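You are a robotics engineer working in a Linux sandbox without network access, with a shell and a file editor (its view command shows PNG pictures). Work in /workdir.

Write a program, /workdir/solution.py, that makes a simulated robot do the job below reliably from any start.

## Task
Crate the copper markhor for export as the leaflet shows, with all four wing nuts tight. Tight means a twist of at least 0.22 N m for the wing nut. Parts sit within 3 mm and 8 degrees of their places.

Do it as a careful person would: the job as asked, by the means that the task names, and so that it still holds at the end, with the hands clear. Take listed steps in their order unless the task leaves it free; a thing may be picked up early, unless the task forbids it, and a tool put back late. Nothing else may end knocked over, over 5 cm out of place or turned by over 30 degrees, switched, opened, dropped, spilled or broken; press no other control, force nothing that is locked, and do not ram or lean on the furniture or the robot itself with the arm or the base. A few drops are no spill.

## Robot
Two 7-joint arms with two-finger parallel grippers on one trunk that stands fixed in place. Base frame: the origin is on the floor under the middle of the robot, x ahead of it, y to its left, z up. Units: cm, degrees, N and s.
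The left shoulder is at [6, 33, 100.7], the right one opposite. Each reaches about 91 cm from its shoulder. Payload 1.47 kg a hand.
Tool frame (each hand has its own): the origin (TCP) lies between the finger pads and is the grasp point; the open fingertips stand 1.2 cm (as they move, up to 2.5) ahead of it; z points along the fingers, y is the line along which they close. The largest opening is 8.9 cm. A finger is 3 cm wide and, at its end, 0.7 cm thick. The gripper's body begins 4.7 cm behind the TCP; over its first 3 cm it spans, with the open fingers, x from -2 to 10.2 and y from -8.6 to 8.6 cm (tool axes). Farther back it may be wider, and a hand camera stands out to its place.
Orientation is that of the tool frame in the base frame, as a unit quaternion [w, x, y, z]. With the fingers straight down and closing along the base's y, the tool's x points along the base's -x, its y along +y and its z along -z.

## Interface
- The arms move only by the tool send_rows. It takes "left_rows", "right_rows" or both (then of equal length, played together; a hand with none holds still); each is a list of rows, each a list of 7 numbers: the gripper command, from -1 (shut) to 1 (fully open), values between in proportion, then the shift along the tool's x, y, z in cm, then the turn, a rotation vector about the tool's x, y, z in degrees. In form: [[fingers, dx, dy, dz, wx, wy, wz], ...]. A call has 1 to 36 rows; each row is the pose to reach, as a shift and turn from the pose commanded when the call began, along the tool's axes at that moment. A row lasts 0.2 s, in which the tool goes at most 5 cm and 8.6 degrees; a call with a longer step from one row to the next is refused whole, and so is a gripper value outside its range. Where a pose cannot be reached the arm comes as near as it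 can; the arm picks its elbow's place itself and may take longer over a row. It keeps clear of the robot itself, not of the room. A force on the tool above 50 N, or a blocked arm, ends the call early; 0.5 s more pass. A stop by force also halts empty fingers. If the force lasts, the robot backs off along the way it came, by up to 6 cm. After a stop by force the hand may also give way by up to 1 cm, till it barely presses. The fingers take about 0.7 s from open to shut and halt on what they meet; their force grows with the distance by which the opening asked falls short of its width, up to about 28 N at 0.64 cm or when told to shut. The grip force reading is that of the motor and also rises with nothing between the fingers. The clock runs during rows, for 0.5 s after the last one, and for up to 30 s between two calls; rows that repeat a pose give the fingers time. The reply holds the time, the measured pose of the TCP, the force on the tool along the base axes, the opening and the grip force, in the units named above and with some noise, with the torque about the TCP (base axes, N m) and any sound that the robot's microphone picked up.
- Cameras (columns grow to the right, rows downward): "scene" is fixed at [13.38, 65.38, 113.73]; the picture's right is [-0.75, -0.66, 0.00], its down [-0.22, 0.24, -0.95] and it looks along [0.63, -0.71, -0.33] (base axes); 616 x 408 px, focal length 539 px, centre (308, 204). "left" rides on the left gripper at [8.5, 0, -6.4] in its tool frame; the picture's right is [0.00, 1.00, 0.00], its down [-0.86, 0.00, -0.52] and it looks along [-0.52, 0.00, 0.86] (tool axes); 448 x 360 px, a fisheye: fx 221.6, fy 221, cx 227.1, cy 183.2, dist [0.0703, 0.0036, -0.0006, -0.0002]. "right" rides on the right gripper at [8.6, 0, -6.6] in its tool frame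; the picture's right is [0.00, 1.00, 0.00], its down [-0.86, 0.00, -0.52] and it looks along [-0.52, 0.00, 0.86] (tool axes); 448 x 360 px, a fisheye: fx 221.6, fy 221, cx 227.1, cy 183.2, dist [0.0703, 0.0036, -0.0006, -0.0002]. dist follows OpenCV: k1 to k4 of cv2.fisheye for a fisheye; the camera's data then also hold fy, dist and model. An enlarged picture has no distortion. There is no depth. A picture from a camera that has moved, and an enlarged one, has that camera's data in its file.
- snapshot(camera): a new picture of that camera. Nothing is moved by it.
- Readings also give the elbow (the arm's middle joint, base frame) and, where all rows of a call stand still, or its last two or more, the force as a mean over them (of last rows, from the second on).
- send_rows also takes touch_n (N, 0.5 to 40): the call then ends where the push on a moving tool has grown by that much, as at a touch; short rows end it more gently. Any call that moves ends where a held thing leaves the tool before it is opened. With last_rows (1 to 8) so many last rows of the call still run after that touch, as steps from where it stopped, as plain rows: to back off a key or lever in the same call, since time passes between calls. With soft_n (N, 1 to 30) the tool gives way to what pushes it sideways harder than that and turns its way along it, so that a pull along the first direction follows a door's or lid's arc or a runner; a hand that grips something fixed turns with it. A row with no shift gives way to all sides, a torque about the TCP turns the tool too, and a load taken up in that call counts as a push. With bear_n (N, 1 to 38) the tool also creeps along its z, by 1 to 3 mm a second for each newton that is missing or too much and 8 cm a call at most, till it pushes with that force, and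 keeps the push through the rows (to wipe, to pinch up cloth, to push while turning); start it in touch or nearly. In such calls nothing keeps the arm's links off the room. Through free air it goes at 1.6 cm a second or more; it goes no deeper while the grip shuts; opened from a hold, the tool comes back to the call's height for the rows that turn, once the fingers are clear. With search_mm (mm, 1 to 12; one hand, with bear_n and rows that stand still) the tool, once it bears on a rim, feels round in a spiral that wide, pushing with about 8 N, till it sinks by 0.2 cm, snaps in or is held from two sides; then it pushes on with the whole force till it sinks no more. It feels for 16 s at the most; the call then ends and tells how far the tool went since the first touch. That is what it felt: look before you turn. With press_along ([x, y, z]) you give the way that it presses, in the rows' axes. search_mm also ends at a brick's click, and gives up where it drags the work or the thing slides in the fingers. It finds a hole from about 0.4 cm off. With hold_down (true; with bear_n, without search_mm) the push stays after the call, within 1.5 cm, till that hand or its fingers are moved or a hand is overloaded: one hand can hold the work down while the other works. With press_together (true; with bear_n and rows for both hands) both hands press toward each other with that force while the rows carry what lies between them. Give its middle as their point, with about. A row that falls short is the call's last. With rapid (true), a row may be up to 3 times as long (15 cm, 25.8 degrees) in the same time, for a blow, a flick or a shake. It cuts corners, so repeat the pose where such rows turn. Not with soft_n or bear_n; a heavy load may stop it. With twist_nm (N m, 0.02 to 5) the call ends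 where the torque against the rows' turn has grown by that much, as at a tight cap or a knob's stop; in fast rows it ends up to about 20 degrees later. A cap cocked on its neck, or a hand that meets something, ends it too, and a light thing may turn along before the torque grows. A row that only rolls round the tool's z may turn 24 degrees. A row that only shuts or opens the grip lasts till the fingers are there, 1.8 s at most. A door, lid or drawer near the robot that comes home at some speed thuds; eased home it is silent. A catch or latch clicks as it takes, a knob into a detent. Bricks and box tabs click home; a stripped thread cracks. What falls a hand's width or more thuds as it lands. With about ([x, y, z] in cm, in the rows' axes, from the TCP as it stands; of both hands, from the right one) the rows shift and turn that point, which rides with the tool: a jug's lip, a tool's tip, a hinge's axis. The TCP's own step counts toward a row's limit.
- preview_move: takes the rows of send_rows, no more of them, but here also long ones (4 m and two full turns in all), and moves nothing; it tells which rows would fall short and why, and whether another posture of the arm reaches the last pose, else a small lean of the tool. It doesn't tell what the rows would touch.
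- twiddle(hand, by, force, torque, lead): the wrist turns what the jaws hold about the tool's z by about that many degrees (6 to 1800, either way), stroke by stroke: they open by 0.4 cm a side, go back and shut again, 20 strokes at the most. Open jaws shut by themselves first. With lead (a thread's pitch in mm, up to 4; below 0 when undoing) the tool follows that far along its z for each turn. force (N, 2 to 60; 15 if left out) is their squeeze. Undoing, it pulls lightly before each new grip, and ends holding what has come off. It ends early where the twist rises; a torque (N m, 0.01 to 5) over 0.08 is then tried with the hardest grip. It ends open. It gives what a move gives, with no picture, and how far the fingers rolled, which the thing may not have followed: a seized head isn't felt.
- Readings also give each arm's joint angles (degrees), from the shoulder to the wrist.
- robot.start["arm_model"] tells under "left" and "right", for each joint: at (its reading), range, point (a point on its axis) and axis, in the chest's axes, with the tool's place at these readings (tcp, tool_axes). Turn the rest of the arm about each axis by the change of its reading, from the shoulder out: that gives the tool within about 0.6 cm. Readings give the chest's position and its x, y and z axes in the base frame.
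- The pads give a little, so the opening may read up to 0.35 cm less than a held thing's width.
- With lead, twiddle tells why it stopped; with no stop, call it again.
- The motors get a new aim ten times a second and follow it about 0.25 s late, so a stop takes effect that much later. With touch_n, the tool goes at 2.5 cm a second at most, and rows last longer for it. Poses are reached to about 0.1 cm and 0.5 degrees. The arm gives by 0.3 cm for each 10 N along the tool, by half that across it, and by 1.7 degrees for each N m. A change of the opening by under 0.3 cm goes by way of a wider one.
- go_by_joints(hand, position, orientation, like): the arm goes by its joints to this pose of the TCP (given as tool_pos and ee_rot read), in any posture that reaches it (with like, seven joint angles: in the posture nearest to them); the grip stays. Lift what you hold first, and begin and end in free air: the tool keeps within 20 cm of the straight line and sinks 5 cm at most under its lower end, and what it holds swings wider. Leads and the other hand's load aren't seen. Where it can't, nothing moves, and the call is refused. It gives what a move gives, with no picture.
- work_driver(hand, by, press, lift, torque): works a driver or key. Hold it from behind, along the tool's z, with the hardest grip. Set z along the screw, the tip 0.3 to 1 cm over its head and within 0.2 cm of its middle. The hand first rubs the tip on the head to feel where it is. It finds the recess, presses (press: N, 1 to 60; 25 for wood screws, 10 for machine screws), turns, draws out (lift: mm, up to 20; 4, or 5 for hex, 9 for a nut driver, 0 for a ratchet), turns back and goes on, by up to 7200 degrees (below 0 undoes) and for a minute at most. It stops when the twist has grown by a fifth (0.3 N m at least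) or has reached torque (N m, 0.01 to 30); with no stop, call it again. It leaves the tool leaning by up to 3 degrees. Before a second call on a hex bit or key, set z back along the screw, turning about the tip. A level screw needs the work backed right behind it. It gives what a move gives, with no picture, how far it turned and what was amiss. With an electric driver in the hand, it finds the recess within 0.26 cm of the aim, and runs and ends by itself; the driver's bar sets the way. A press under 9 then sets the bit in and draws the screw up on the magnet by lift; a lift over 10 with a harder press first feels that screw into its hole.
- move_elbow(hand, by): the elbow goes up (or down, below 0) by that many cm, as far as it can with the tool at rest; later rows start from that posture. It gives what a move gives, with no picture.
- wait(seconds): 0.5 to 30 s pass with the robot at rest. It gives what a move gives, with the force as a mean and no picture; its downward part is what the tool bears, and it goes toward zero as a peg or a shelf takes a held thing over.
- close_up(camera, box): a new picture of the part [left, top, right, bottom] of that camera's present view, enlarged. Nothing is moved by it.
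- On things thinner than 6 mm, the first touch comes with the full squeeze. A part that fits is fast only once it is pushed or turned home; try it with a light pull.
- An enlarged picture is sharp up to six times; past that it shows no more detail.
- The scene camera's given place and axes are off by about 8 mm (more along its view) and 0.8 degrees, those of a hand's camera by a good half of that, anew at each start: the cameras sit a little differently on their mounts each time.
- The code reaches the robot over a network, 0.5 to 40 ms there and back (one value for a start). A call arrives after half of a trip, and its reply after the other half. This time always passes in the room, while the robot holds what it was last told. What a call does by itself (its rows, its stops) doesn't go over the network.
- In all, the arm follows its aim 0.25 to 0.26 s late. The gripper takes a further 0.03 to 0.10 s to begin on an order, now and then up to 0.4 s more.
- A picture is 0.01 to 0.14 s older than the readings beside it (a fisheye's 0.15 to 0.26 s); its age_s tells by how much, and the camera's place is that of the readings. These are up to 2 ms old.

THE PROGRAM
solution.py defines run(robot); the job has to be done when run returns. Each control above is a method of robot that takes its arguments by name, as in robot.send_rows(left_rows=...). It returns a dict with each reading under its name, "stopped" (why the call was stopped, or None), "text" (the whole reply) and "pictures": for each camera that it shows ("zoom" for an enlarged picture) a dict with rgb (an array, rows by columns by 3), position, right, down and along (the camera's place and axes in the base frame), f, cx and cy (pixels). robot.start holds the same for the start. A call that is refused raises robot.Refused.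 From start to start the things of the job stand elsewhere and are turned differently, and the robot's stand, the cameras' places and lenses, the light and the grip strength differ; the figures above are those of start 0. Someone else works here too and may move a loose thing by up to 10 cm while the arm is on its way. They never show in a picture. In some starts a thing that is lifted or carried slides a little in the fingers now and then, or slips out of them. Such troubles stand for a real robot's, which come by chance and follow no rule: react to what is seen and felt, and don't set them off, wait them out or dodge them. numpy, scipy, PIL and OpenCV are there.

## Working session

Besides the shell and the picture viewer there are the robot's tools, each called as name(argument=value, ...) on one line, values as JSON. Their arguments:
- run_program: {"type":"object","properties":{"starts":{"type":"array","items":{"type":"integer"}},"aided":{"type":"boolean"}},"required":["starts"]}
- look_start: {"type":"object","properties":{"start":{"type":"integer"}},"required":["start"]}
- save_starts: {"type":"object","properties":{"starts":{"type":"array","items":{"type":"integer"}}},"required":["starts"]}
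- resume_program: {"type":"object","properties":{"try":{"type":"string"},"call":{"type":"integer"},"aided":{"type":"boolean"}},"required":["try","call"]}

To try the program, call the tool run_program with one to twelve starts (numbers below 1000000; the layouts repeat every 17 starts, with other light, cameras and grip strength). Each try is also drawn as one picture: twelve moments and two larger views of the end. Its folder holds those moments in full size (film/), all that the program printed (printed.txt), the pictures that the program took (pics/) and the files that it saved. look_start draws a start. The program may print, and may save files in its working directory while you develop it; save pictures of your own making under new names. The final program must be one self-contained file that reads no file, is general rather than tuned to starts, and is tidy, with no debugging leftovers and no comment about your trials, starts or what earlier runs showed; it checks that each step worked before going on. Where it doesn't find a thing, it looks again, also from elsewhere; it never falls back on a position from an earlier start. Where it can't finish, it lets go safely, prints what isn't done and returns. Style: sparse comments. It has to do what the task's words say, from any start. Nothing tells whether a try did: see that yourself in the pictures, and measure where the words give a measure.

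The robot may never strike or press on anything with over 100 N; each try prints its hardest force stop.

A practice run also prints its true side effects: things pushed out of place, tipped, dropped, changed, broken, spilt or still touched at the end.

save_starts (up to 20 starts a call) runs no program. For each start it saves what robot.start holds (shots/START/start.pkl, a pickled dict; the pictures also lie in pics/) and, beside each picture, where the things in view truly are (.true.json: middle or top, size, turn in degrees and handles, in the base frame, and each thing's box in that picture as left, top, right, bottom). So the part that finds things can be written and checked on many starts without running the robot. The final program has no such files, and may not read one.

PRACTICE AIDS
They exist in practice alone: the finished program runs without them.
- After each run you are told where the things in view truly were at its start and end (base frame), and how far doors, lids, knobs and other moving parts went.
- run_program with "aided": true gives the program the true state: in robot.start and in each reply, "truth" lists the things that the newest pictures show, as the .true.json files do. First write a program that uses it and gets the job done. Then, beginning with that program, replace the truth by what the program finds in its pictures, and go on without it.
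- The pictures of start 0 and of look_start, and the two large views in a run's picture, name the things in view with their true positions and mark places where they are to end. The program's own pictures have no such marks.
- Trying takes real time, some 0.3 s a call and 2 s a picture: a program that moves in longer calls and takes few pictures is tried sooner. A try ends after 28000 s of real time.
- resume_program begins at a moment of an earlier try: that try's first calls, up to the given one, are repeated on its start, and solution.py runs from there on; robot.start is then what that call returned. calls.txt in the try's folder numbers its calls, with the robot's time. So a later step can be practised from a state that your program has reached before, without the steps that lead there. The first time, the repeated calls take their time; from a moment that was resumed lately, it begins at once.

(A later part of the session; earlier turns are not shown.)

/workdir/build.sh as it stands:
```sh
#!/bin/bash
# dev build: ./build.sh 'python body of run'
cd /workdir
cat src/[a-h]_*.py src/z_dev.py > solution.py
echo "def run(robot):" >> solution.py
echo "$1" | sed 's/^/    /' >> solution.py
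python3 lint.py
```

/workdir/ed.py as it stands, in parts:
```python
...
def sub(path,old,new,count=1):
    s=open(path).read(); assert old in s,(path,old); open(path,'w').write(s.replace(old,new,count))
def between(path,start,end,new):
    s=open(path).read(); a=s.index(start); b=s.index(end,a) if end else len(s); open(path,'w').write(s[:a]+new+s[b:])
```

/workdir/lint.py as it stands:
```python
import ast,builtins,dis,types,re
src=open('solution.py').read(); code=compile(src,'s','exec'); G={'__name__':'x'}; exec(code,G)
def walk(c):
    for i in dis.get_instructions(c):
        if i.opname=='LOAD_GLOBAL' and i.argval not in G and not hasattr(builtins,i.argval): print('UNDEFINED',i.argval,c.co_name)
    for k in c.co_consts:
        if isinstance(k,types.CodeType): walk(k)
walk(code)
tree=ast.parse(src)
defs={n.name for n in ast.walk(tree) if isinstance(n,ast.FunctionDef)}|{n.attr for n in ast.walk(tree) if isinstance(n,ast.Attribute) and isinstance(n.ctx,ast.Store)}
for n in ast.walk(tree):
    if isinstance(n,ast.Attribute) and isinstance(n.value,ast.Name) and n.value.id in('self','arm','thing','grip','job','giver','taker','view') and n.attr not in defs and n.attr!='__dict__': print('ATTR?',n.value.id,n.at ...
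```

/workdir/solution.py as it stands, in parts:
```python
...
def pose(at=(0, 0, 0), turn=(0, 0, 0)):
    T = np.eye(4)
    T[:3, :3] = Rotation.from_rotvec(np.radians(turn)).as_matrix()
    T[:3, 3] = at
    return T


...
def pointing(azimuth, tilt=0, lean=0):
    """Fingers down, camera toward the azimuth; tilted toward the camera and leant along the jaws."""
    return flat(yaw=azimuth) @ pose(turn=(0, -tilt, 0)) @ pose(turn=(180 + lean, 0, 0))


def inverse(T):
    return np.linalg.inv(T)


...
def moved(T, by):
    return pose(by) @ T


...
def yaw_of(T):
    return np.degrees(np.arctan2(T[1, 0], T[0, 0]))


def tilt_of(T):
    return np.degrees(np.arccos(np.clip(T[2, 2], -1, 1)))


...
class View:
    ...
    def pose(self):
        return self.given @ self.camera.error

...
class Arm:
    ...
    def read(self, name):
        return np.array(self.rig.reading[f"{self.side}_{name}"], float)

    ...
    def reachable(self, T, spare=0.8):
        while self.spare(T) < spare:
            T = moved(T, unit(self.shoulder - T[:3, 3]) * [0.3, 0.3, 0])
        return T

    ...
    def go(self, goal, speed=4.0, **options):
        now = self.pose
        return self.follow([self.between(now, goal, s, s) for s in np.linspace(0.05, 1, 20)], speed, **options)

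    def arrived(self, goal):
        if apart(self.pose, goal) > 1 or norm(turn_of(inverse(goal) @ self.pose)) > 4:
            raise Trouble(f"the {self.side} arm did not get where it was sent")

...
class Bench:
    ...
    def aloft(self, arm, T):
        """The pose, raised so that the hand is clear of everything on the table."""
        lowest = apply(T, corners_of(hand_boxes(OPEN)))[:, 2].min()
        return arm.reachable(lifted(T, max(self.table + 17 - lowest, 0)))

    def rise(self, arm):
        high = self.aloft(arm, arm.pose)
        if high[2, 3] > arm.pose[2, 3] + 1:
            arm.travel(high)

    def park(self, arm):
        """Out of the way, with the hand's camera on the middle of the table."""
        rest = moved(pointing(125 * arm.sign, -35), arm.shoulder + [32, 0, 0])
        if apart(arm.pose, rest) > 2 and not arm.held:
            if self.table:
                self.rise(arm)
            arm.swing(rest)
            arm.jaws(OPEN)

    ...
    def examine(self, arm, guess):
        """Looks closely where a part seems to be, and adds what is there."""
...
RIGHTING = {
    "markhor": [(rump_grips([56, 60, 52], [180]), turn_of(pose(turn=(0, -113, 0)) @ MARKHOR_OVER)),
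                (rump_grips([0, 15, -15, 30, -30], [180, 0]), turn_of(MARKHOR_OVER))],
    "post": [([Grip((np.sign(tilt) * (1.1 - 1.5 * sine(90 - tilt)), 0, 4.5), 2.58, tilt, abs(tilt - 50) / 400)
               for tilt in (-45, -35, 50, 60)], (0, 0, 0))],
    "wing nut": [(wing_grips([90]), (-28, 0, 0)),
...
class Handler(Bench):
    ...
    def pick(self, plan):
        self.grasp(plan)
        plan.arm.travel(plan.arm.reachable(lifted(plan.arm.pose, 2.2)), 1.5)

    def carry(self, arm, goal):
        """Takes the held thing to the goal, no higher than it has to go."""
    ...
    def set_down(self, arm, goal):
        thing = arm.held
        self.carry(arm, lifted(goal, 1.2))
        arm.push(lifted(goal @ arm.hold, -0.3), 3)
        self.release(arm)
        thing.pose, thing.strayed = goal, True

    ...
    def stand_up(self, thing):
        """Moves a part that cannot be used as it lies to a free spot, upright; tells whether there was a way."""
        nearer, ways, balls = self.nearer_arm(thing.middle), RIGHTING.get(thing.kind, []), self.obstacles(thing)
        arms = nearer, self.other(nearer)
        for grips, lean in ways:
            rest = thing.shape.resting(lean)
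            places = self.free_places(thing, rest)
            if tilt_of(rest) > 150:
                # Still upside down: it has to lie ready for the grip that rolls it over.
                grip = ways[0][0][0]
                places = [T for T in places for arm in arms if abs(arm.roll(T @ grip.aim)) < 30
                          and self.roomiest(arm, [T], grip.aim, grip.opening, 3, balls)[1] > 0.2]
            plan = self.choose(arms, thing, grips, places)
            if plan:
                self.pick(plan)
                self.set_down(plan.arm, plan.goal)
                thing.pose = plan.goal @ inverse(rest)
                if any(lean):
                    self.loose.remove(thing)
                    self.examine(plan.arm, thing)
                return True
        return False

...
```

```bash
cd /workdir && grep -n "~" -B6 -A3 src/z_dev.py | head -40; grep -n -A6 "^def yaw_of\|^def tilt_of\|^def pointing" src/a_geom.py; sed -n 60,76p src/f_bench.py; cat ed.py; cat final.sh
```

```text
23-    def __init__(s,r,start): s.r=r; s.start=start; s.Refused=r.Refused
24-    def __getattr__(s,name):
25-        def f(**k):
26-            r=getattr(s.r,name)(**k); _N[0]+=1
27-            if r.get('pictures'): _LAST[0]=list(r['pictures'].values())[0]
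28-            if r.get('truth'): s.truth=r['truth']
29:            if 'out of reach' in r['text']: note('  ~ out of reach')
30:            if (r.get('stopped') and 'by as much as was asked' not in r['stopped']) or 'sound' in r['text'].lower() or 'heard' in r['text'].lower(): note('  ~',(r.get('stopped') or '').split(';')[0][11:],[l for l in r['text'].split('\n') if 'sound' in l.lower() or 'heard' in l.lower()])
31-            with open('texts.txt','a') as g: print(_N[0],name,{a:b for a,b in k.items() if 'rows' not in a},r['text'].replace('\n',' | '),file=g)
32-            return r
33-        return f
37:def pointing(azimuth, tilt=0, lean=0):
38-    """Fingers down, camera toward the azimuth; tilted toward the camera and leant along the jaws."""
39-    return flat(yaw=azimuth) @ pose(turn=(0, -tilt, 0)) @ pose(turn=(180 + lean, 0, 0))
40-
41-
42-def inverse(T):
43-    return np.linalg.inv(T)
--
62:def yaw_of(T):
63-    return np.degrees(np.arctan2(T[1, 0], T[0, 0]))
64-
65-
66:def tilt_of(T):
67-    return np.degrees(np.arccos(np.clip(T[2, 2], -1, 1)))
68-
69-
70-def wrap(angle, period=360):
71-    return (angle + period / 2) % period - period / 2
72-

    def missing(self, kind):
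        return COUNTS[kind] - sum(t.kind == kind for t in self.things())

    def screens(self, near, but=None):
        return [(t.shape.boxes, t.pose) for t in self.things(but) if apart(t.pose, near) < 22]

    def aloft(self, arm, T):
        """The pose, raised so that the hand is clear of everything on the table."""
        lowest = apply(T, corners_of(hand_boxes(OPEN)))[:, 2].min()
        return arm.reachable(lifted(T, max(self.table + 17 - lowest, 0)))

    def rise(self, arm):
        high = self.aloft(arm, arm.pose)
        if high[2, 3] > arm.pose[2, 3] + 1:
            arm.travel(high)

A,B,C,D,E,F,G,H=['/workdir/src/'+n+'.py' for n in('a_geom','b_parts','c_vision','d_find','e_arm','f_bench','g_hands','h_job')]
def sub(path,old,new,count=1):
    s=open(path).read(); assert old in s,(path,old); open(path,'w').write(s.replace(old,new,count))
def between(path,start,end,new):
    s=open(path).read(); a=s.index(start); b=s.index(end,a) if end else len(s); open(path,'w').write(s[:a]+new+s[b:])
#!/bin/bash
cd /workdir
cat src/[a-i]_*.py | grep -v '#D$' > solution.py
python3 lint.py
awk 'length>120{print "LONG " FNR ": " length}' solution.py
wc -l solution.py
```

```bash
cd /workdir && cp -r src src_041 && python3 - <<'E'
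from ed import *
between(F,"    def rise(self, arm):","    def park(self","""    def rise(self, arm):
        high = self.aloft(arm, arm.pose)
        for _ in range(8):
            if high[2, 3] < arm.pose[2, 3] + 1:
                return
            if arm.go(high):
                break
        arm.arrived(high)

""")
sub(G,"""                self.pick(plan)
                self.set_down(plan.arm, plan.goal)
                thing.pose = plan.goal @ inverse(rest)
                if any(lean):
                    self.loose.remove(thing)
                    self.examine(plan.arm, thing)
""","""                arm = plan.arm
                self.pick(plan)
                if tilt_of(arm.pose) < 132:
                    # Fingers down first: turning while they pass the forearm's line would flip the wrist.
                    plumb = moved(pointing(yaw_of(arm.pose)), arm.pose[:3, 3] + (0, 0, 9))
                    self.carry(arm, arm.reachable(plumb) @ inverse(arm.hold))
                self.set_down(arm, plan.goal)
                thing.pose = plan.goal @ inverse(rest)
                if any(lean):
                    self.loose.remove(thing)
                    self.examine(arm, thing)
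""")
E
./final.sh && python3 unused.py; cat > tmp/tl.py <<'E'
exec(open('/workdir/solution.py').read())
for kind,ways in RIGHTING.items():
    for grips,lean in ways:
        print(kind,np.round(lean),sorted({round(tilt_of(g.aim)) for g in grips}))
E
python3 tmp/tl.py; ./build.sh 'job=make_job(robot); overturn(job); until(job,2,8); dev(job.work); job.stand_clear()'; grep -n -A14 "def until" src/z_dev.py; tail -3 runs/041_start303/solution.py 2>/dev/null
```

```text
1900 solution.py
markhor [ 8. 65. -5.] [55, 59, 63]
markhor [  0. 177. -13.] [9, 15, 19, 29, 33]
post [0 0 0] [120, 130, 135, 145]
wing nut [-28   0   0] [90]
wing nut [-88   0   0] [58, 66, 74]
wing nut [0 0 0] [150, 165, 180]
wing nut [0 0 0] [148, 160]
68:def until(job,built,troubles=99):
69-    adv,rec,n=job.advance,job.recover,[0]
70-    def advance(): return len(job.built)<built and adv()
71-    def recover():
72-        n[0]+=1
73-        if n[0]>troubles: raise Impasse('dev stop')
74-        rec()
75-    job.advance,job.recover=advance,recover
76-def displace(job,built,shift):
77-    adv=job.advance; done=[]
78-    def advance():
79-        global WORKPLACE
80-        if len(job.built)==built and not done:
81-            done.append(1); W=WORKPLACE; WORKPLACE=W@flat(*shift)
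82-            try: job.draw_near()
    job.advance=advance
def run(robot):
    job=make_job(robot); overturn(job); until(job,2,4); dev(job.work); job.stand_clear()
```

run_program(starts=[303,300,305,306,100,302,301,304])

```text
start 303: the program ran to its end; ended at 227 s after 179 calls; force stops 0; side effects: none; picture: runs/042_start303/film.png
truly, at the start (base frame, cm): foam bed middle [60.2, 4.8, 75.6], turned -88.0 degrees; copper markhor miniature middle [60.1, -8.1, 76.0], turned -5.0 degrees; grooved post middle [57.9, 20.2, 77.7], turned -84.0 degrees; grooved post middle [73.0, 9.5, 77.7], turned -97.0 degrees; grooved post middle [66.9, 20.8, 77.7], turned -75.0 degrees; grooved post middle [58.7, 14.3, 77.7], turned -109.0 degrees; long slat middle [72.4, 21.2, 75.8], turned -103.0 degrees; long slat middle [77.0, 25.0, 75.8], turned -90.0 degrees; long slat middle [86.3, 23.5, 75.8], turned -90.0 degrees; long slat middle [84.0, 25.0, 75.8], turned -90.0 degrees; short slat middle [56.0, 31.5, 75.8], turned -90.0 degrees; short slat middle [59.5, 31.5, 75.8], turned -90.0 degrees; short slat middle [63.0, 31.5, 75.8], turned -90.0 degrees; short slat middle [66.5, 31.5, 75.8], turned -90.0 degrees; crate lid middle [71.5, -33.5, 75.2], turned -92.0 degrees; wing nut middle [60.2, -26.3, 74.9], turned -78.0 degrees
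truly, at the end (base frame, cm): foam bed middle [75.6, -4.9, 77.8], turned -90.0 degrees; copper markhor miniature middle [75.6, -5.4, 79.6], turned 0.0 degrees; grooved post middle [57.9, 20.2, 77.7], turned -84.0 degrees; grooved post middle [73.0, 9.5, 77.7], turned -97.0 degrees; grooved post middle [66.9, 20.8, 77.7], turned -75.0 degrees; grooved post middle [58.7, 14.3, 77.7], turned -109.0 degrees; long slat middle [72.4, 21.2, 75.8], turned -103.0 degrees; long slat middle [77.0, 25.0, 75.8], turned -90.0 degrees; long slat middle [86.3, 23.5, 75.8], turned -90.0 degrees; long slat middle [84.0, 25.0, 75.8], turned -90.0 degrees; short slat middle [56.0, 31.5, 75.8], turned -90.0 degrees; short slat middle [59.5, 31.5, 75.8], turned -90.0 degrees; short slat middle [63.0, 31.5, 75.8], turned -90.0 degrees; short slat middle [66.5, 31.5, 75.8], turned -90.0 degrees; crate lid middle [71.5, -33.5, 75.2], turned -92.0 degrees; wing nut middle [60.2, -26.3, 74.9], turned -78.0 degrees

start 300: the program ran to its end; ended at 222 s after 178 calls; force stops 0; side effects: none; picture: runs/042_start300/film.png
truly, at the start (base frame, cm): foam bed middle [58.2, 2.5, 75.6], turned -71.0 degrees; copper markhor miniature middle [59.8, -14.1, 76.0], turned 5.0 degrees; grooved post middle [57.0, 18.5, 77.7], turned -109.0 degrees; grooved post middle [71.1, 13.3, 77.7], turned -99.0 degrees; grooved post middle [68.0, 19.0, 77.7], turned -63.0 degrees; grooved post middle [58.3, 11.2, 77.7], turned -102.0 degrees; long slat middle [73.5, 25.0, 75.8], turned -90.0 degrees; long slat middle [77.1, 28.9, 75.8], turned -89.0 degrees; long slat middle [87.3, 25.5, 75.8], turned -86.0 degrees; long slat middle [84.0, 25.0, 75.8], turned -90.0 degrees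; short slat middle [56.0, 31.5, 75.8], turned -90.0 degrees; short slat middle [59.5, 31.5, 75.8], turned -90.0 degrees; short slat middle [63.0, 31.5, 75.8], turned -90.0 degrees; short slat middle [66.5, 31.5, 75.8], turned -90.0 degrees; crate lid middle [74.4, -40.0, 75.2], turned -88.0 degrees; wing nut middle [57.6, -25.8, 74.9], turned -69.0 degrees
truly, at the end (base frame, cm): foam bed middle [75.6, -5.0, 77.8], turned -90.0 degrees; copper markhor miniature middle [75.5, -5.6, 79.6], turned 0.0 degrees; grooved post middle [57.0, 18.5, 77.7], turned -109.0 degrees; grooved post middle [71.1, 13.3, 77.7], turned -99.0 degrees; grooved post middle [68.0, 19.0, 77.7], turned -63.0 degrees; grooved post middle [58.3, 11.2, 77.7], turned -102.0 degrees; long slat middle [73.5, 25.0, 75.8], turned -90.0 degrees; long slat middle [77.1, 28.9, 75.8], turned -89.0 degrees; long slat middle [87.3, 25.5, 75.8], turned -86.0 degrees; long slat middle [84.0, 25.0, 75.8], turned -90.0 degrees; short slat middle [56.0, 31.5, 75.8], turned -90.0 degrees; short slat middle [59.5, 31.5, 75.8], turned -90.0 degrees; short slat middle [63.0, 31.5, 75.8], turned -90.0 degrees; short slat middle [66.5, 31.5, 75.8], turned -90.0 degrees; crate lid middle [74.4, -40.0, 75.2], turned -88.0 degrees; wing nut middle [57.6, -25.8, 74.9], turned -69.0 degrees

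start 305: the program ran to its end; ended at 249 s after 207 calls; force stops 0; side effects: none; picture: runs/042_start305/film.png
truly, at the start (base frame, cm): foam bed middle [57.0, 6.3, 75.6], turned -84.0 degrees; copper markhor miniature middle [57.0, -7.6, 76.0], turned 2.0 degrees; grooved post middle [57.3, 20.9, 77.7], turned -87.0 degrees; grooved post middle [69.3, 15.3, 77.7], turned -78.0 degrees; grooved post middle [56.9, 12.5, 77.7], turned -91.0 degrees; grooved post middle [63.1, 14.6, 77.7], turned -104.0 degrees; long slat middle [73.5, 25.0, 75.8], turned -90.0 degrees; long slat middle [77.0, 25.0, 75.8], turned -90.0 degrees; long slat middle [90.0, 22.1, 75.8], turned -106.0 degrees; long slat middle [84.0, 25.0, 75.8], turned -90.0 degrees; short slat middle [56.0, 31.5, 75.8], turned -90.0 degrees; short slat middle [59.5, 31.5, 75.8], turned -90.0 degrees; short slat middle [63.0, 31.5, 75.8], turned -90.0 degrees; short slat middle [66.5, 31.5, 75.8], turned -90.0 degrees; crate lid middle [76.9, -37.1, 75.2], turned -66.0 degrees; wing nut middle [59.7, -24.0, 74.9], turned -75.0 degrees
truly, at the end (base frame, cm): foam bed middle [75.6, -4.9, 77.8], turned -90.0 degrees; copper markhor miniature middle [75.5, -5.5, 79.6], turned 0.0 degrees; grooved post middle [57.3, 20.9, 77.7], turned -87.0 degrees; grooved post middle [69.3, 15.3, 77.7], turned -78.0 degrees; grooved post middle [56.9, 12.5, 77.7], turned -91.0 degrees; grooved post middle [63.1, 14.6, 77.7], turned -104.0 degrees; long slat middle [73.5, 25.0, 75.8], turned -90.0 degrees; long slat middle [77.0, 25.0, 75.8], turned -90.0 degrees; long slat middle [90.0, 22.1, 75.8], turned -106.0 degrees; long slat middle [84.0, 25.0, 75.8], turned -90.0 degrees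; short slat middle [56.0, 31.5, 75.8], turned -90.0 degrees; short slat middle [59.5, 31.5, 75.8], turned -90.0 degrees; short slat middle [63.0, 31.5, 75.8], turned -90.0 degrees; short slat middle [66.5, 31.5, 75.8], turned -90.0 degrees; crate lid middle [76.9, -37.1, 75.2], turned -66.0 degrees; wing nut middle [59.7, -24.0, 74.9], turned -75.0 degrees

start 306: the program ran to its end; ended at 237 s after 199 calls; force stops 0; side effects: none; picture: runs/042_start306/film.png
truly, at the start (base frame, cm): foam bed middle [59.7, 5.6, 75.6], turned -99.0 degrees; copper markhor miniature middle [60.2, -9.6, 76.0], turned 9.0 degrees; grooved post middle [55.4, 22.3, 77.7], turned -68.0 degrees; grooved post middle [67.2, 19.1, 77.7], turned -64.0 degrees; grooved post middle [69.4, 13.8, 77.7], turned -74.0 degrees; grooved post middle [57.6, 12.8, 77.7], turned -64.0 degrees; long slat middle [73.5, 25.0, 75.8], turned -90.0 degrees; long slat middle [77.0, 25.0, 75.8], turned -90.0 degrees; long slat middle [80.5, 25.0, 75.8], turned -90.0 degrees; long slat middle [86.1, 18.8, 75.8], turned -73.0 degrees; short slat middle [56.0, 31.5, 75.8], turned -90.0 degrees; short slat middle [59.5, 31.5, 75.8], turned -90.0 degrees; short slat middle [63.0, 31.5, 75.8], turned -90.0 degrees; short slat middle [66.5, 31.5, 75.8], turned -90.0 degrees; crate lid middle [72.8, -35.5, 75.2], turned -99.0 degrees; wing nut middle [61.1, -23.6, 74.9], turned -92.0 degrees
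truly, at the end (base frame, cm): foam bed middle [75.5, -4.9, 77.8], turned -90.0 degrees; copper markhor miniature middle [75.4, -5.6, 79.6], turned 0.0 degrees; grooved post middle [55.4, 22.3, 77.7], turned -68.0 degrees; grooved post middle [67.2, 19.1, 77.7], turned -64.0 degrees; grooved post middle [69.4, 13.8, 77.7], turned -74.0 degrees; grooved post middle [57.6, 12.8, 77.7], turned -64.0 degrees; long slat middle [73.5, 25.0, 75.8], turned -90.0 degrees; long slat middle [77.0, 25.0, 75.8], turned -90.0 degrees; long slat middle [80.5, 25.0, 75.8], turned -90.0 degrees; long slat middle [86.1, 18.8, 75.8], turned -73.0 degrees; short slat middle [56.0, 31.5, 75.8], turned -90.0 degrees; short slat middle [59.5, 31.5, 75.8], turned -90.0 degrees; short slat middle [63.0, 31.5, 75.8], turned -90.0 degrees; short slat middle [66.5, 31.5, 75.8], turned -90.0 degrees; crate lid middle [72.8, -35.5, 75.2], turned -99.0 degrees; wing nut middle [61.1, -23.6, 74.9], turned -92.0 degrees
Setback: the foam is not where it was.
Setback: the markhor slipped out of the right hand.

start 100: the program ran to its end; ended at 229 s after 182 calls; force stops 0; side effects: none; picture: runs/042_start100/film.png
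truly, at the start (base frame, cm): foam bed middle [57.6, 3.3, 75.6], turned -72.0 degrees; copper markhor miniature middle [58.4, -13.5, 76.0], turned 0.0 degrees; grooved post middle [53.5, 20.0, 77.7], turned -111.0 degrees; grooved post middle [68.5, 12.4, 77.7], turned -110.0 degrees; grooved post middle [61.9, 19.1, 77.7], turned -107.0 degrees; grooved post middle [58.2, 13.9, 77.7], turned -107.0 degrees; long slat middle [70.1, 24.8, 75.8], turned -89.0 degrees; long slat middle [72.9, 28.1, 75.8], turned -93.0 degrees; long slat middle [80.2, 22.3, 75.8], turned -87.0 degrees; long slat middle [84.1, 26.6, 75.8], turned -88.0 degrees; short slat middle [56.0, 31.5, 75.8], turned -90.0 degrees; short slat middle [59.5, 31.5, 75.8], turned -90.0 degrees; short slat middle [63.0, 31.5, 75.8], turned -90.0 degrees; short slat middle [66.5, 31.5, 75.8], turned -90.0 degrees; crate lid middle [73.8, -31.7, 75.2], turned -84.0 degrees; wing nut middle [58.6, -25.0, 74.9], turned -58.0 degrees
truly, at the end (base frame, cm): foam bed middle [75.6, -5.0, 77.8], turned -90.0 degrees; copper markhor miniature middle [75.5, -5.5, 79.6], turned 0.0 degrees; grooved post middle [53.5, 20.0, 77.7], turned -111.0 degrees; grooved post middle [68.5, 12.4, 77.7], turned -110.0 degrees; grooved post middle [61.9, 19.1, 77.7], turned -107.0 degrees; grooved post middle [58.2, 13.9, 77.7], turned -107.0 degrees; long slat middle [70.1, 24.8, 75.8], turned -89.0 degrees; long slat middle [72.9, 28.1, 75.8], turned -93.0 degrees; long slat middle [80.2, 22.3, 75.8], turned -87.0 degrees; long slat middle [84.1, 26.6, 75.8], turned -88.0 degrees; short slat middle [56.0, 31.5, 75.8], turned -90.0 degrees; short slat middle [59.5, 31.5, 75.8], turned -90.0 degrees; short slat middle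 [63.0, 31.5, 75.8], turned -90.0 degrees; short slat middle [66.5, 31.5, 75.8], turned -90.0 degrees; crate lid middle [73.8, -31.7, 75.2], turned -84.0 degrees; wing nut middle [58.6, -25.0, 74.9], turned -58.0 degrees

start 302: the program ran to its end; ended at 265 s after 213 calls; force stops 0; side effects: none; picture: runs/042_start302/film.png
truly, at the start (base frame, cm): foam bed middle [59.3, 4.4, 75.6], turned -74.0 degrees; copper markhor miniature middle [59.2, -14.0, 76.0], turned 6.0 degrees; grooved post middle [52.4, 19.0, 77.7], turned -89.0 degrees; grooved post middle [69.3, 11.5, 77.7], turned -110.0 degrees; grooved post middle [63.5, 19.3, 77.7], turned -97.0 degrees; grooved post middle [68.7, 18.0, 77.7], turned -100.0 degrees; long slat middle [73.9, 27.1, 75.8], turned -86.0 degrees; long slat middle [88.0, 27.1, 75.8], turned -81.0 degrees; long slat middle [76.9, 30.3, 75.8], turned -91.0 degrees; long slat middle [84.0, 25.0, 75.8], turned -90.0 degrees; short slat middle [56.0, 31.5, 75.8], turned -90.0 degrees; short slat middle [59.5, 31.5, 75.8], turned -90.0 degrees; short slat middle [63.0, 31.5, 75.8], turned -90.0 degrees; short slat middle [66.5, 31.5, 75.8], turned -90.0 degrees; crate lid middle [76.8, -38.2, 75.2], turned -106.0 degrees; wing nut middle [57.8, -25.9, 74.9], turned -64.0 degrees
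truly, at the end (base frame, cm): foam bed middle [75.7, -4.9, 77.8], turned -90.0 degrees; copper markhor miniature middle [75.7, -5.3, 79.6], turned 1.0 degrees; grooved post middle [52.4, 19.0, 77.7], turned -89.0 degrees; grooved post middle [69.3, 11.5, 77.7], turned -110.0 degrees; grooved post middle [63.5, 19.3, 77.7], turned -97.0 degrees; grooved post middle [68.7, 18.0, 77.7], turned -100.0 degrees; long slat middle [73.9, 27.1, 75.8], turned -86.0 degrees; long slat middle [88.0, 27.1, 75.8], turned -81.0 degrees; long slat middle [76.9, 30.3, 75.8], turned -91.0 degrees; long slat middle [84.0, 25.0, 75.8], turned -90.0 degrees; short slat middle [56.0, 31.5, 75.8], turned -90.0 degrees; short slat middle [59.5, 31.5, 75.8], turned -90.0 degrees; short slat middle [63.0, 31.5, 75.8], turned -90.0 degrees; short slat middle [66.5, 31.5, 75.8], turned -90.0 degrees; crate lid middle [76.8, -38.2, 75.2], turned -106.0 degrees; wing nut middle [57.8, -25.9, 74.9], turned -64.0 degrees

start 301: the program ran to its end; ended at 229 s after 179 calls; force stops 0; side effects: none; picture: runs/042_start301/film.png
truly, at the start (base frame, cm): foam bed middle [58.4, 5.4, 75.6], turned -85.0 degrees; copper markhor miniature middle [56.2, -7.9, 76.0], turned 0.0 degrees; grooved post middle [52.4, 15.0, 77.7], turned -85.0 degrees; grooved post middle [71.9, 12.8, 77.7], turned -82.0 degrees; grooved post middle [65.8, 19.2, 77.7], turned -106.0 degrees; grooved post middle [65.6, 12.4, 77.7], turned -97.0 degrees; long slat middle [70.4, 24.5, 75.8], turned -95.0 degrees; long slat middle [77.0, 25.0, 75.8], turned -90.0 degrees; long slat middle [80.5, 25.0, 75.8], turned -90.0 degrees; long slat middle [83.9, 28.6, 75.8], turned -91.0 degrees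; short slat middle [56.0, 31.5, 75.8], turned -90.0 degrees; short slat middle [59.5, 31.5, 75.8], turned -90.0 degrees; short slat middle [63.0, 31.5, 75.8], turned -90.0 degrees; short slat middle [66.5, 31.5, 75.8], turned -90.0 degrees; crate lid middle [77.8, -30.5, 75.2], turned -70.0 degrees; wing nut middle [57.0, -25.5, 74.9], turned -115.0 degrees
truly, at the end (base frame, cm): foam bed middle [75.6, -5.0, 77.8], turned -90.0 degrees; copper markhor miniature middle [75.4, -5.6, 79.6], turned 0.0 degrees; grooved post middle [52.4, 15.0, 77.7], turned -85.0 degrees; grooved post middle [71.9, 12.8, 77.7], turned -82.0 degrees; grooved post middle [65.8, 19.2, 77.7], turned -106.0 degrees; grooved post middle [65.6, 12.4, 77.7], turned -97.0 degrees; long slat middle [70.4, 24.5, 75.8], turned -95.0 degrees; long slat middle [77.0, 25.0, 75.8], turned -90.0 degrees; long slat middle [80.5, 25.0, 75.8], turned -90.0 degrees; long slat middle [83.9, 28.6, 75.8], turned -91.0 degrees; short slat middle [56.0, 31.5, 75.8], turned -90.0 degrees; short slat middle [59.5, 31.5, 75.8], turned -90.0 degrees; short slat middle [63.0, 31.5, 75.8], turned -90.0 degrees; short slat middle [66.5, 31.5, 75.8], turned -90.0 degrees; crate lid middle [77.8, -30.5, 75.2], turned -70.0 degrees; wing nut middle [57.0, -25.5, 74.9], turned -115.0 degrees

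start 304: the program ran to its end; ended at 236 s after 182 calls; force stops 0; side effects: none; picture: runs/042_start304/film.png
truly, at the start (base frame, cm): foam bed middle [57.6, 3.3, 75.6], turned -72.0 degrees; copper markhor miniature middle [58.4, -13.5, 76.0], turned 0.0 degrees; grooved post middle [53.5, 20.0, 77.7], turned -111.0 degrees; grooved post middle [68.5, 12.4, 77.7], turned -110.0 degrees; grooved post middle [61.9, 19.1, 77.7], turned -107.0 degrees; grooved post middle [58.2, 13.9, 77.7], turned -107.0 degrees; long slat middle [70.1, 24.8, 75.8], turned -89.0 degrees; long slat middle [72.9, 28.1, 75.8], turned -93.0 degrees; long slat middle [80.2, 22.3, 75.8], turned -87.0 degrees; long slat middle [84.1, 26.6, 75.8], turned -88.0 degrees; short slat middle [56.0, 31.5, 75.8], turned -90.0 degrees; short slat middle [59.5, 31.5, 75.8], turned -90.0 degrees; short slat middle [63.0, 31.5, 75.8], turned -90.0 degrees; short slat middle [66.5, 31.5, 75.8], turned -90.0 degrees; crate lid middle [73.8, -31.7, 75.2], turned -84.0 degrees; wing nut middle [58.6, -25.0, 74.9], turned -58.0 degrees
truly, at the end (base frame, cm): foam bed middle [75.6, -5.0, 77.8], turned -90.0 degrees; copper markhor miniature middle [75.5, -5.6, 79.6], turned 0.0 degrees; grooved post middle [53.5, 20.0, 77.7], turned -111.0 degrees; grooved post middle [68.5, 12.4, 77.7], turned -110.0 degrees; grooved post middle [61.9, 19.1, 77.7], turned -107.0 degrees; grooved post middle [58.2, 13.9, 77.7], turned -107.0 degrees; long slat middle [70.1, 24.8, 75.8], turned -89.0 degrees; long slat middle [72.9, 28.1, 75.8], turned -93.0 degrees; long slat middle [80.2, 22.3, 75.8], turned -87.0 degrees; long slat middle [84.1, 26.6, 75.8], turned -88.0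 degrees; short slat middle [56.0, 31.5, 75.8], turned -90.0 degrees; short slat middle [59.5, 31.5, 75.8], turned -90.0 degrees; short slat middle [63.0, 31.5, 75.8], turned -90.0 degrees; short slat middle [66.5, 31.5, 75.8], turned -90.0 degrees; crate lid middle [73.8, -31.7, 75.2], turned -84.0 degrees; wing nut middle [58.6, -25.0, 74.9], turned -58.0 degrees
```

```bash
cd /workdir; for d in runs/042_*; do echo "=== $d"; grep -iE "OVERTURN|examine markhor|TROUBLE|out of reach" $d/notes.txt | cut -c1-160; done; ./final.sh && python3 unused.py; grep -nE "note\(|show\(|save_state|open\(|#" solution.py | cut -c1-150; cp solution.py final_043.py
```

```text
=== runs/042_start100
122 examine markhor 0.88 [56.41 -4.71 75.82] 171.16
122 OVERTURN True
150 examine markhor 0.84 [56.58 -3.83 76.04] 6.38
=== runs/042_start300
118 examine markhor 0.87 [56.74 -4.12 75.79] 170.99
118 OVERTURN True
146 examine markhor 0.85 [56.69 -3.87 76.08] 6.58
=== runs/042_start301
122 examine markhor 0.87 [56.36 -3.91 75.79] 171.07
122 OVERTURN True
149 examine markhor 0.85 [56.81 -3.82 76.06] 6.60
=== runs/042_start302
155 examine markhor 0.87 [57.37 5.03 75.80] 171.26
155 OVERTURN True
184 examine markhor 0.86 [57.31 -14.29 76.23] 6.65
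=== runs/042_start303
122 examine markhor 0.85 [55.68 -4.49 75.76] 171.07
122 OVERTURN True
149 examine markhor 0.85 [56.93 -3.82 76.08] 6.88
=== runs/042_start304
123 examine markhor 0.84 [54.31 -3.06 75.82] 171.09
123 OVERTURN True
152 examine markhor 0.82 [56.84 -14.09 75.94] 6.49
=== runs/042_start305
146 examine markhor 0.85 [55.10 -3.85 75.81] 171.05
146 OVERTURN True
174 examine markhor 0.84 [54.91 -8.02 76.09] 6.63
=== runs/042_start306
69 TROUBLE the foam is not where it was
141 TROUBLE the markhor slipped out of the right hand
165 examine markhor 0.80 [53.62 -6.85 76.08] 6.54
1900 solution.py
24:# ---------------------------------------------------------------- geometry
209:# ---------------------------------------------------------------- the kit
329:# ---------------------------------------------------------------- pictures
598:# ---------------------------------------------------------------- the robot
847:# ---------------------------------------------------------------- finding things
1169:# ---------------------------------------------------------------- handling things
1210:# For each kind: the usual hand, grips, the height from which it has to fit closely, how it may
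1211:# lie in the hand, the force that seats it, and how far it may end off (x, y, height, angle).
1231:# Grips with which a fallen or distant part is stood on a free spot, and its lean when it is let go.
1247:# A slat's way into the grooves: shift toward the hand, shift sideways, heights of the far and the near end.
1418:                # Still upside down: it has to lie ready for the grip that rolls it over.
1427:                    # Fingers down first: turning while they pass the forearm's line would flip the wrist.
1552:# ---------------------------------------------------------------- the job
```

```bash
cd /workdir && sed -n 1,330p solution.py
```

```text
"""Crates the markhor: foam bed, markhor, posts, two tiers of slats, lid, wing nuts.

Lengths are in cm, angles in degrees; poses are 4x4 matrices in the base frame.
"""
import copy
import itertools
from collections import Counter, namedtuple

import cv2
import numpy as np
from scipy.ndimage import maximum_filter1d
from scipy.spatial import cKDTree
from scipy.spatial.transform import Rotation


class Trouble(Exception):
    """A step did not work."""


class Impasse(Exception):
    """The job cannot go on."""


# ---------------------------------------------------------------- geometry

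def pose(at=(0, 0, 0), turn=(0, 0, 0)):
    T = np.eye(4)
    T[:3, :3] = Rotation.from_rotvec(np.radians(turn)).as_matrix()
    T[:3, 3] = at
    return T


def flat(x=0, y=0, z=0, yaw=0):
    return pose((x, y, z), (0, 0, yaw))


def pointing(azimuth, tilt=0, lean=0):
    """Fingers down, camera toward the azimuth; tilted toward the camera and leant along the jaws."""
    return flat(yaw=azimuth) @ pose(turn=(0, -tilt, 0)) @ pose(turn=(180 + lean, 0, 0))


def inverse(T):
    return np.linalg.inv(T)


def apply(T, points):
    return np.asarray(points, float) @ T[:3, :3].T + T[:3, 3]


def moved(T, by):
    return pose(by) @ T


def lifted(T, dz):
    return moved(T, (0, 0, dz))


def turn_of(T):
    return np.degrees(Rotation.from_matrix(T[:3, :3]).as_rotvec())


def yaw_of(T):
    return np.degrees(np.arctan2(T[1, 0], T[0, 0]))


def tilt_of(T):
    return np.degrees(np.arccos(np.clip(T[2, 2], -1, 1)))


def wrap(angle, period=360):
    return (angle + period / 2) % period - period / 2


def sine(angle):
    return np.sin(np.radians(angle))


def norm(v):
    return np.linalg.norm(v, axis=-1)


def unit(v):
    return v / np.maximum(norm(v), 1e-12)[..., None]


def apart(A, B):
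    return norm(A[:3, 3] - B[:3, 3])


def as_boxes(rows):
    return np.sort(np.array(rows, float).reshape(-1, 3, 2), axis=2)


def corners_of(boxes):
    return np.array([corner for box in boxes for corner in itertools.product(*box)])


def depth_in(points, boxes):
    """How deep each point lies in the boxes; negative outside."""
    if not len(boxes):
        return np.full(len(points), -99.0)
    out = np.maximum(boxes[None, :, :, 0] - points[:, None], points[:, None] - boxes[None, :, :, 1])
    return -(norm(np.maximum(out, 0)) + np.minimum(out.max(2), 0)).min(1)


def hidden(points, eye, boxes):
    """Whether the boxes stand between each point and the eye."""
    way = eye - points
    way = np.where(abs(way) < 1e-9, 1e-9, way)
    enter, leave = 0, 1
    for k in range(3):
        a, b = ((boxes[:, k, end] - points[:, k, None]) / way[:, k, None] for end in (0, 1))
        enter, leave = np.maximum(enter, np.minimum(a, b)), np.minimum(leave, np.maximum(a, b))
    return (leave > enter).any(1)


def along(a, b, step):
    a, b = np.array(a, float), np.array(b, float)
    n = max(1, int(norm(b[:3] - a[:3]) / step))
    return a + (b - a) * ((np.arange(n) + 0.5) / n)[:, None]


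def points_in(box):
    spans = [along([low], [high], 0.8)[:, 0] for low, high in box]
    return np.array(list(itertools.product(*spans)))


class Shape:
    """A part as boxes, level rings (x, y, z, radius), lines and round limbs (two such rings)."""

    def __init__(self, boxes=(), rings=(), lines=(), limbs=(), cover=(), step=0.3, period=180, height=0, colour=None):
        """It looks the same when turned by the period and, if it has a height, when upside down."""
        self.colour = colour
        flips = [np.eye(4)] + [pose((0, 0, height), (180, 0, 0))] * bool(height)
        self.turns = [flip @ flat(yaw=yaw) for flip in flips for yaw in range(0, 360, period)]
        self.boxes = as_boxes(list(boxes) + list(cover))
        rows = [row for box in as_boxes(boxes) for row in self.box_edges(box, step)]
        for x, y, z, r in rings:
            for a in np.linspace(0, 2 * np.pi, 16, endpoint=False):
                rows.append([x + r * np.cos(a), y + r * np.sin(a), z, -np.sin(a), np.cos(a), 0, 0, 0, 0.02])
        for a, b in lines:
            rows += [[*p, *unit(np.subtract(b, a)), 0, 0, 0.02] for p in along(a, b, step)]
        self.edges = np.array(rows).reshape(-1, 9)
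        self.balls = np.array([[*p, *unit(np.subtract(b, a)[:3]), k] for k, (a, b) in enumerate(limbs)
                               for p in along(a, b, step)]).reshape(-1, 8)
        self.inner = np.concatenate([self.balls[:, :3], *map(points_in, self.boxes)])
        self.core = np.c_[self.inner, -self.gap(self.inner)]
        self.finish()

    def finish(self):
        self.hull = np.r_[np.c_[self.edges[::2, :3], np.zeros(len(self.edges[::2]))], self.balls[:, :4]]
        self.body = np.r_[self.edges[:, :3], self.balls[:, :3], corners_of(self.boxes).reshape(-1, 3)]
        self.bounds = np.array([self.body.min(0), self.body.max(0)])
        self.corners = corners_of([self.bounds.T])
        self.middle = self.bounds.mean(0)

    def joined(self, other, T, seen=True):
        """With another shape added, at a pose that is square to the axes; unless seen it only hides."""
        whole = copy.copy(self)
        corners = apply(T, other.boxes.transpose(0, 2, 1)).transpose(0, 2, 1)
        whole.boxes = np.r_[self.boxes, np.sort(corners, axis=2)]
        if seen:
            edges = other.edges.reshape(-1, 3, 3) @ T[:3, :3].T
            edges[:, 0] += T[:3, 3]
            whole.edges = np.r_[self.edges, edges.reshape(-1, 9)]
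        whole.finish()
        return whole

    def resting(self, turn, floor=0):
        """The pose in which it lies turned so, over the origin and with its lowest point on the floor."""
        T = pose(turn=turn)
        T[:3, 3] = -apply(T, self.middle)
        return lifted(T, floor - apply(T, self.body)[:, 2].min())

    def gap(self, points, axes=3):
        """How far the points are from the shape; with two axes, as seen from above."""
        to_balls = norm(points[:, None, :axes] - self.balls[:, :axes]) - self.balls[:, 3]
        return np.minimum(-depth_in(points[:, :axes], self.boxes[:, :axes]), to_balls.min(1, initial=99))

    def misfit(self, T, goal):
        """How far the pose is from the goal: along x and y, in height at the worst corner, and in angle."""
        off = min((inverse(goal) @ T @ turn for turn in self.turns), key=lambda D: norm(turn_of(D)))
        shifts = apply(off, self.corners) - self.corners
        return abs(np.r_[shifts.mean(0)[:2], abs(shifts[:, 2]).max(), norm(turn_of(off))])

    def box_edges(self, box, step):
        axes = np.eye(3)
        for i, j, k in (0, 1, 2), (1, 2, 0), (2, 0, 1):
            for sj, sk in itertools.product((0, 1), repeat=2):
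                base = axes[j] * box[j, sj] + axes[k] * box[k, sk]
                points = along(base + axes[i] * box[i, 0], base + axes[i] * box[i, 1], step)
                u, v = 0.02 * axes[j] * (2 * sj - 1), 0.02 * axes[k] * (2 * sk - 1)
                sharp = np.all([depth_in(points + d, self.boxes) < 0 for d in (u - v, v - u, u + v)], 0)
                yield from ([*p, *axes[i], *(u + v)] for p in points[sharp])

    def outline(self, eye):
        """Points and directions of the edges seen from the eye."""
        edges = self.edges[~hidden(self.edges[:, :3] + self.edges[:, 6:], eye, self.boxes), :6]
        if len(self.balls):
            centre, radius, axis, limb = np.split(self.balls, [3, 4, 7], axis=1)
            side = radius * unit(np.cross(eye - centre, axis))
            rim, axis, limb = np.r_[centre + side, centre - side], np.r_[axis, -axis], np.r_[limb, limb]
            off = norm(np.cross(centre[None] - rim[:, None], unit(eye - rim)[:, None]))
            covered = ((off < radius.T - 0.02) & (limb != limb[:len(centre)].T)).any(1)
            edges = np.r_[edges, np.c_[rim, axis][~covered & ~hidden(rim, eye, self.boxes)]]
        return edges[:, :3], edges[:, 3:]


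# ---------------------------------------------------------------- the kit

ROD_X, ROD_Y, ROD_TOP = 6.35, 9.34, 11.73
FLOOR, RIM, TIER = 2.2, 2.8, 3.7
LID_SEAT, LID_THICK = FLOOR + 2 * TIER, 0.9
LID_TOP = LID_SEAT + LID_THICK
SIGNS = (-1, 1)
CORNERS = [(i * ROD_X, j * ROD_Y) for i in SIGNS for j in SIGNS]


def copper(rgb):
    red = (rgb[..., 0] - rgb[..., 1]) / (rgb[..., 0] + rgb[..., 1] + 20)
    return np.clip(np.maximum((red - 0.02) / 0.18, (rgb[..., 0] + rgb[..., 2] - 370) / 40), 0, 1)


def wood(rgb):
    return np.clip((rgb[..., 1] - rgb[..., 2]) / (rgb[..., 1] + rgb[..., 2] + 20) / 0.1, 0, 1)


def grey(rgb):
    return np.clip(2 - np.ptp(rgb, axis=-1) / (rgb.sum(-1) + 60) / 0.06, 0, 1)


def slat_shape(half):
    tabs = [[i * half, i * (half - 1.54), -0.29, 0.29, 0, TIER] for i in SIGNS]
    return Shape([[-half, half, -0.29, 0.29, 0.52, TIER - 0.52], *tabs], height=TIER, colour=wood)


def pallet_shape():
    a, b, wall = 8.19, 11.17, 0.47
    rim = [box for i in SIGNS for box in ([i * a, i * (a - wall), -b, b, FLOOR, RIM],
                                          [-a, a, i * b, i * (b - wall), FLOOR, RIM])]
    return Shape(rim, rings=[(x, y, ROD_TOP, 0.19) for x, y in CORNERS],
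                 limbs=[((x, y, 3, 0.29), (x, y, ROD_TOP - 0.3, 0.29)) for x, y in CORNERS],
                 cover=[[-a, a, -b, b, 0, FLOOR]], step=0.5, colour=wood)


def bench_shape():
    """The low blocks round the pallet's place: its cleats and the rails of the slat racks."""
    cleats = [[-4.9, 4.9, j * 11.4, j * 12.2] for j in SIGNS]
    cleats += [[i * 8.4, i * 9.2, j * 8.5, j * 11] for i in SIGNS for j in SIGNS]
    rails = [[x - 6.8, x + 6.8, y + j * half - 0.4, y + j * half + 0.4]
             for x, y, half in ((3.2, 30, 7.8), (-14.2, 36.5, 4.8)) for j in SIGNS]
    return Shape([[*block, 0, 0.9] for block in cleats + rails], step=0.4)


def markhor_shape():
    chains = [
        [(-2.41, 2.38, 0, 1.26), (-0.45, 2.65, -0.12, 1.13), (0.92, 2.45, -0.11, 1.32)],
        [(1.56, 1.32, 0.09, 0.75), (2.04, 0.33, 0, 0.64), (2.32, -0.59, -0.06, 0.65)],
        [(2.29, -0.78, -0.08, 0.78), (2.97, -0.72, -0.22, 0.59), (3.88, -0.47, -0.2, 0.31)],
        [(2.41, 3.21, -0.19, 0.39), (2.8, 2.16, -0.25, 0.45), (3.0, 1.17, -0.23, 0.54), (3.09, 0.19, -0.2, 0.52)],
        [(2.0, 2.7, -0.1, 0.6), (2.3, 1.5, -0.1, 0.7), (2.6, 0.3, -0.1, 0.6)],
        [(-2.59, 3.0, -0.04, 0.69), (-2.93, 2.11, -0.04, 0.73)],
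        [(-3.39, 1.79, 0.09, 0.31), (-4.14, 1.1, 0.11, 0.1)],
        [(1.25, 3.61, 0.58, 0.46), (1.04, 5.43, 0.57, 0.23), (0.78, 6.72, 0.56, 0.19), (0.99, 7.44, 0.52, 0.21)],
        [(1.6, 3.61, -0.89, 0.43), (2.17, 5.44, -1.08, 0.23), (2.16, 6.85, -1.12, 0.19), (2.34, 7.45, -1.05, 0.2)],
        [(-2.03, 3.47, 0.69, 0.67), (-1.92, 4.17, 0.72, 0.47), (-2.67, 5.36, 0.75, 0.22), (-2.16, 7.45, 0.68, 0.19)],
        [(-2.42, 3.31, -0.72, 0.57), (-2.49, 4.21, -0.74, 0.43), (-3.49, 5.25, -0.74, 0.23), (-3.0, 7.39, -0.85, 0.2)],
        [(2.16, -1.67, 0.16, 0.24), (1.71, -4.13, 1.15, 0.24), (1.0, -7.03, 2.72, 0.05)],
        [(2.2, -1.61, -0.34, 0.25), (1.57, -4.05, -1.18, 0.22), (0.8, -7.15, -2.51, 0.07)]]
    return Shape(limbs=[pair for chain in chains for pair in zip(chain, chain[1:])],
                 step=0.25, period=360, colour=copper)


def nut_shape(close=False):
    """From close by, the bore and the wings' ends show as well."""
    wing = (0.95, 0.08), (1.68, 1.1), (1.58, 1.76), (1.15, 1.76), (0.7, 0.93)
    rings = [(0, 0, 0.86, 0.62), (0, 0, 0.86, 0.41)]
    lines = [((i * xa, j * 0.135, za), (i * xb, j * 0.135, zb)) for i in SIGNS for j in SIGNS
             for (xa, za), (xb, zb) in zip(wing, wing[1:])]
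    if close:
        rings.append((0, 0, 0.77, 0.33))
        lines += [((i * x, y, z), (i * x, y + 0.06, z)) for i in SIGNS for x, z in wing[2:4]
                  for y in (-0.12, -0.06, 0, 0.06)]
    plates = [[i * a, i * b, -0.11, 0.11, low, high] for i in SIGNS
              for a, b, low, high in ((0.6, 1.1, 0.35, 0.85), (0.9, 1.4, 0.75, 1.25), (1.15, 1.58, 1.0, 1.7))]
    hub = [-0.45, 0.45, -0.45, 0.45, 0, 0.75]
    return Shape(rings=rings, lines=lines, cover=[hub, *plates], step=0.2 if close else 0.1, colour=grey)


SHAPES = {
    "bench": bench_shape(),
    "pallet": pallet_shape(),
    "foam": Shape([[-5.37, 5.37, -2.78, 2.78, 0, 1.95],
                   *[[i * 5.37, i * 4.73, -2.78, 2.78, 0, 3.26] for i in SIGNS]], colour=grey),
    "markhor": markhor_shape(),
    "post": Shape([[-0.68, 0.68, -0.68, 0.68, 0, 7.4],
                   *[[i * 0.38, i * 1.28, j * 0.38, j * 1.28, 0, 7.4] for i in SIGNS for j in SIGNS]],
                  rings=[(0, 0, 7.4, 0.36), (0, 0, -0.03, 0.36)], step=0.25, period=90, height=7.4, colour=wood),
    "long slat": slat_shape(8.6),
    "short slat": slat_shape(5.6),
    "lid": Shape([[-10.66, 10.66, -7.67, 7.67, 0, LID_THICK], [-5.3, 5.3, -1.36, 1.36, 0, 2.4]],
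                 rings=[(y, x, LID_THICK, 0.37) for x, y in CORNERS], step=0.5, colour=wood),
    "handle": Shape([[-5.3, 5.3, -1.36, 1.36, LID_THICK + 0.2, 2.4]]),
    "wing nut": nut_shape(),
}
CLOSE_NUT = nut_shape(close=True)
ROD = Shape(rings=[(0, 0, ROD_TOP - 0.15, 0.2), (0, 0, ROD_TOP - 0.26, 0.3), (0, 0, LID_TOP - 0.1, 0.38)], step=0.1,
            limbs=[((0, 0, LID_TOP + 0.1, 0.3), (0, 0, ROD_TOP - 0.27, 0.3))],
            cover=[[-0.2, 0.2, -0.2, 0.2, LID_TOP, ROD_TOP - 0.27]])


class Thing:
    def __init__(self, kind, T, strayed=False):
        self.kind, self.pose, self.strayed = kind, T, strayed
        self.shape, self.place = SHAPES[kind], None

    @property
    def middle(self):
        return apply(self.pose, self.shape.middle)

    @property
    def upright(self):
        return min(tilt_of(self.pose @ turn) for turn in self.shape.turns) < 15

    def gap(self, points, axes=3):
        return self.shape.gap(apply(inverse(self.pose), points), axes)


# ---------------------------------------------------------------- pictures
```

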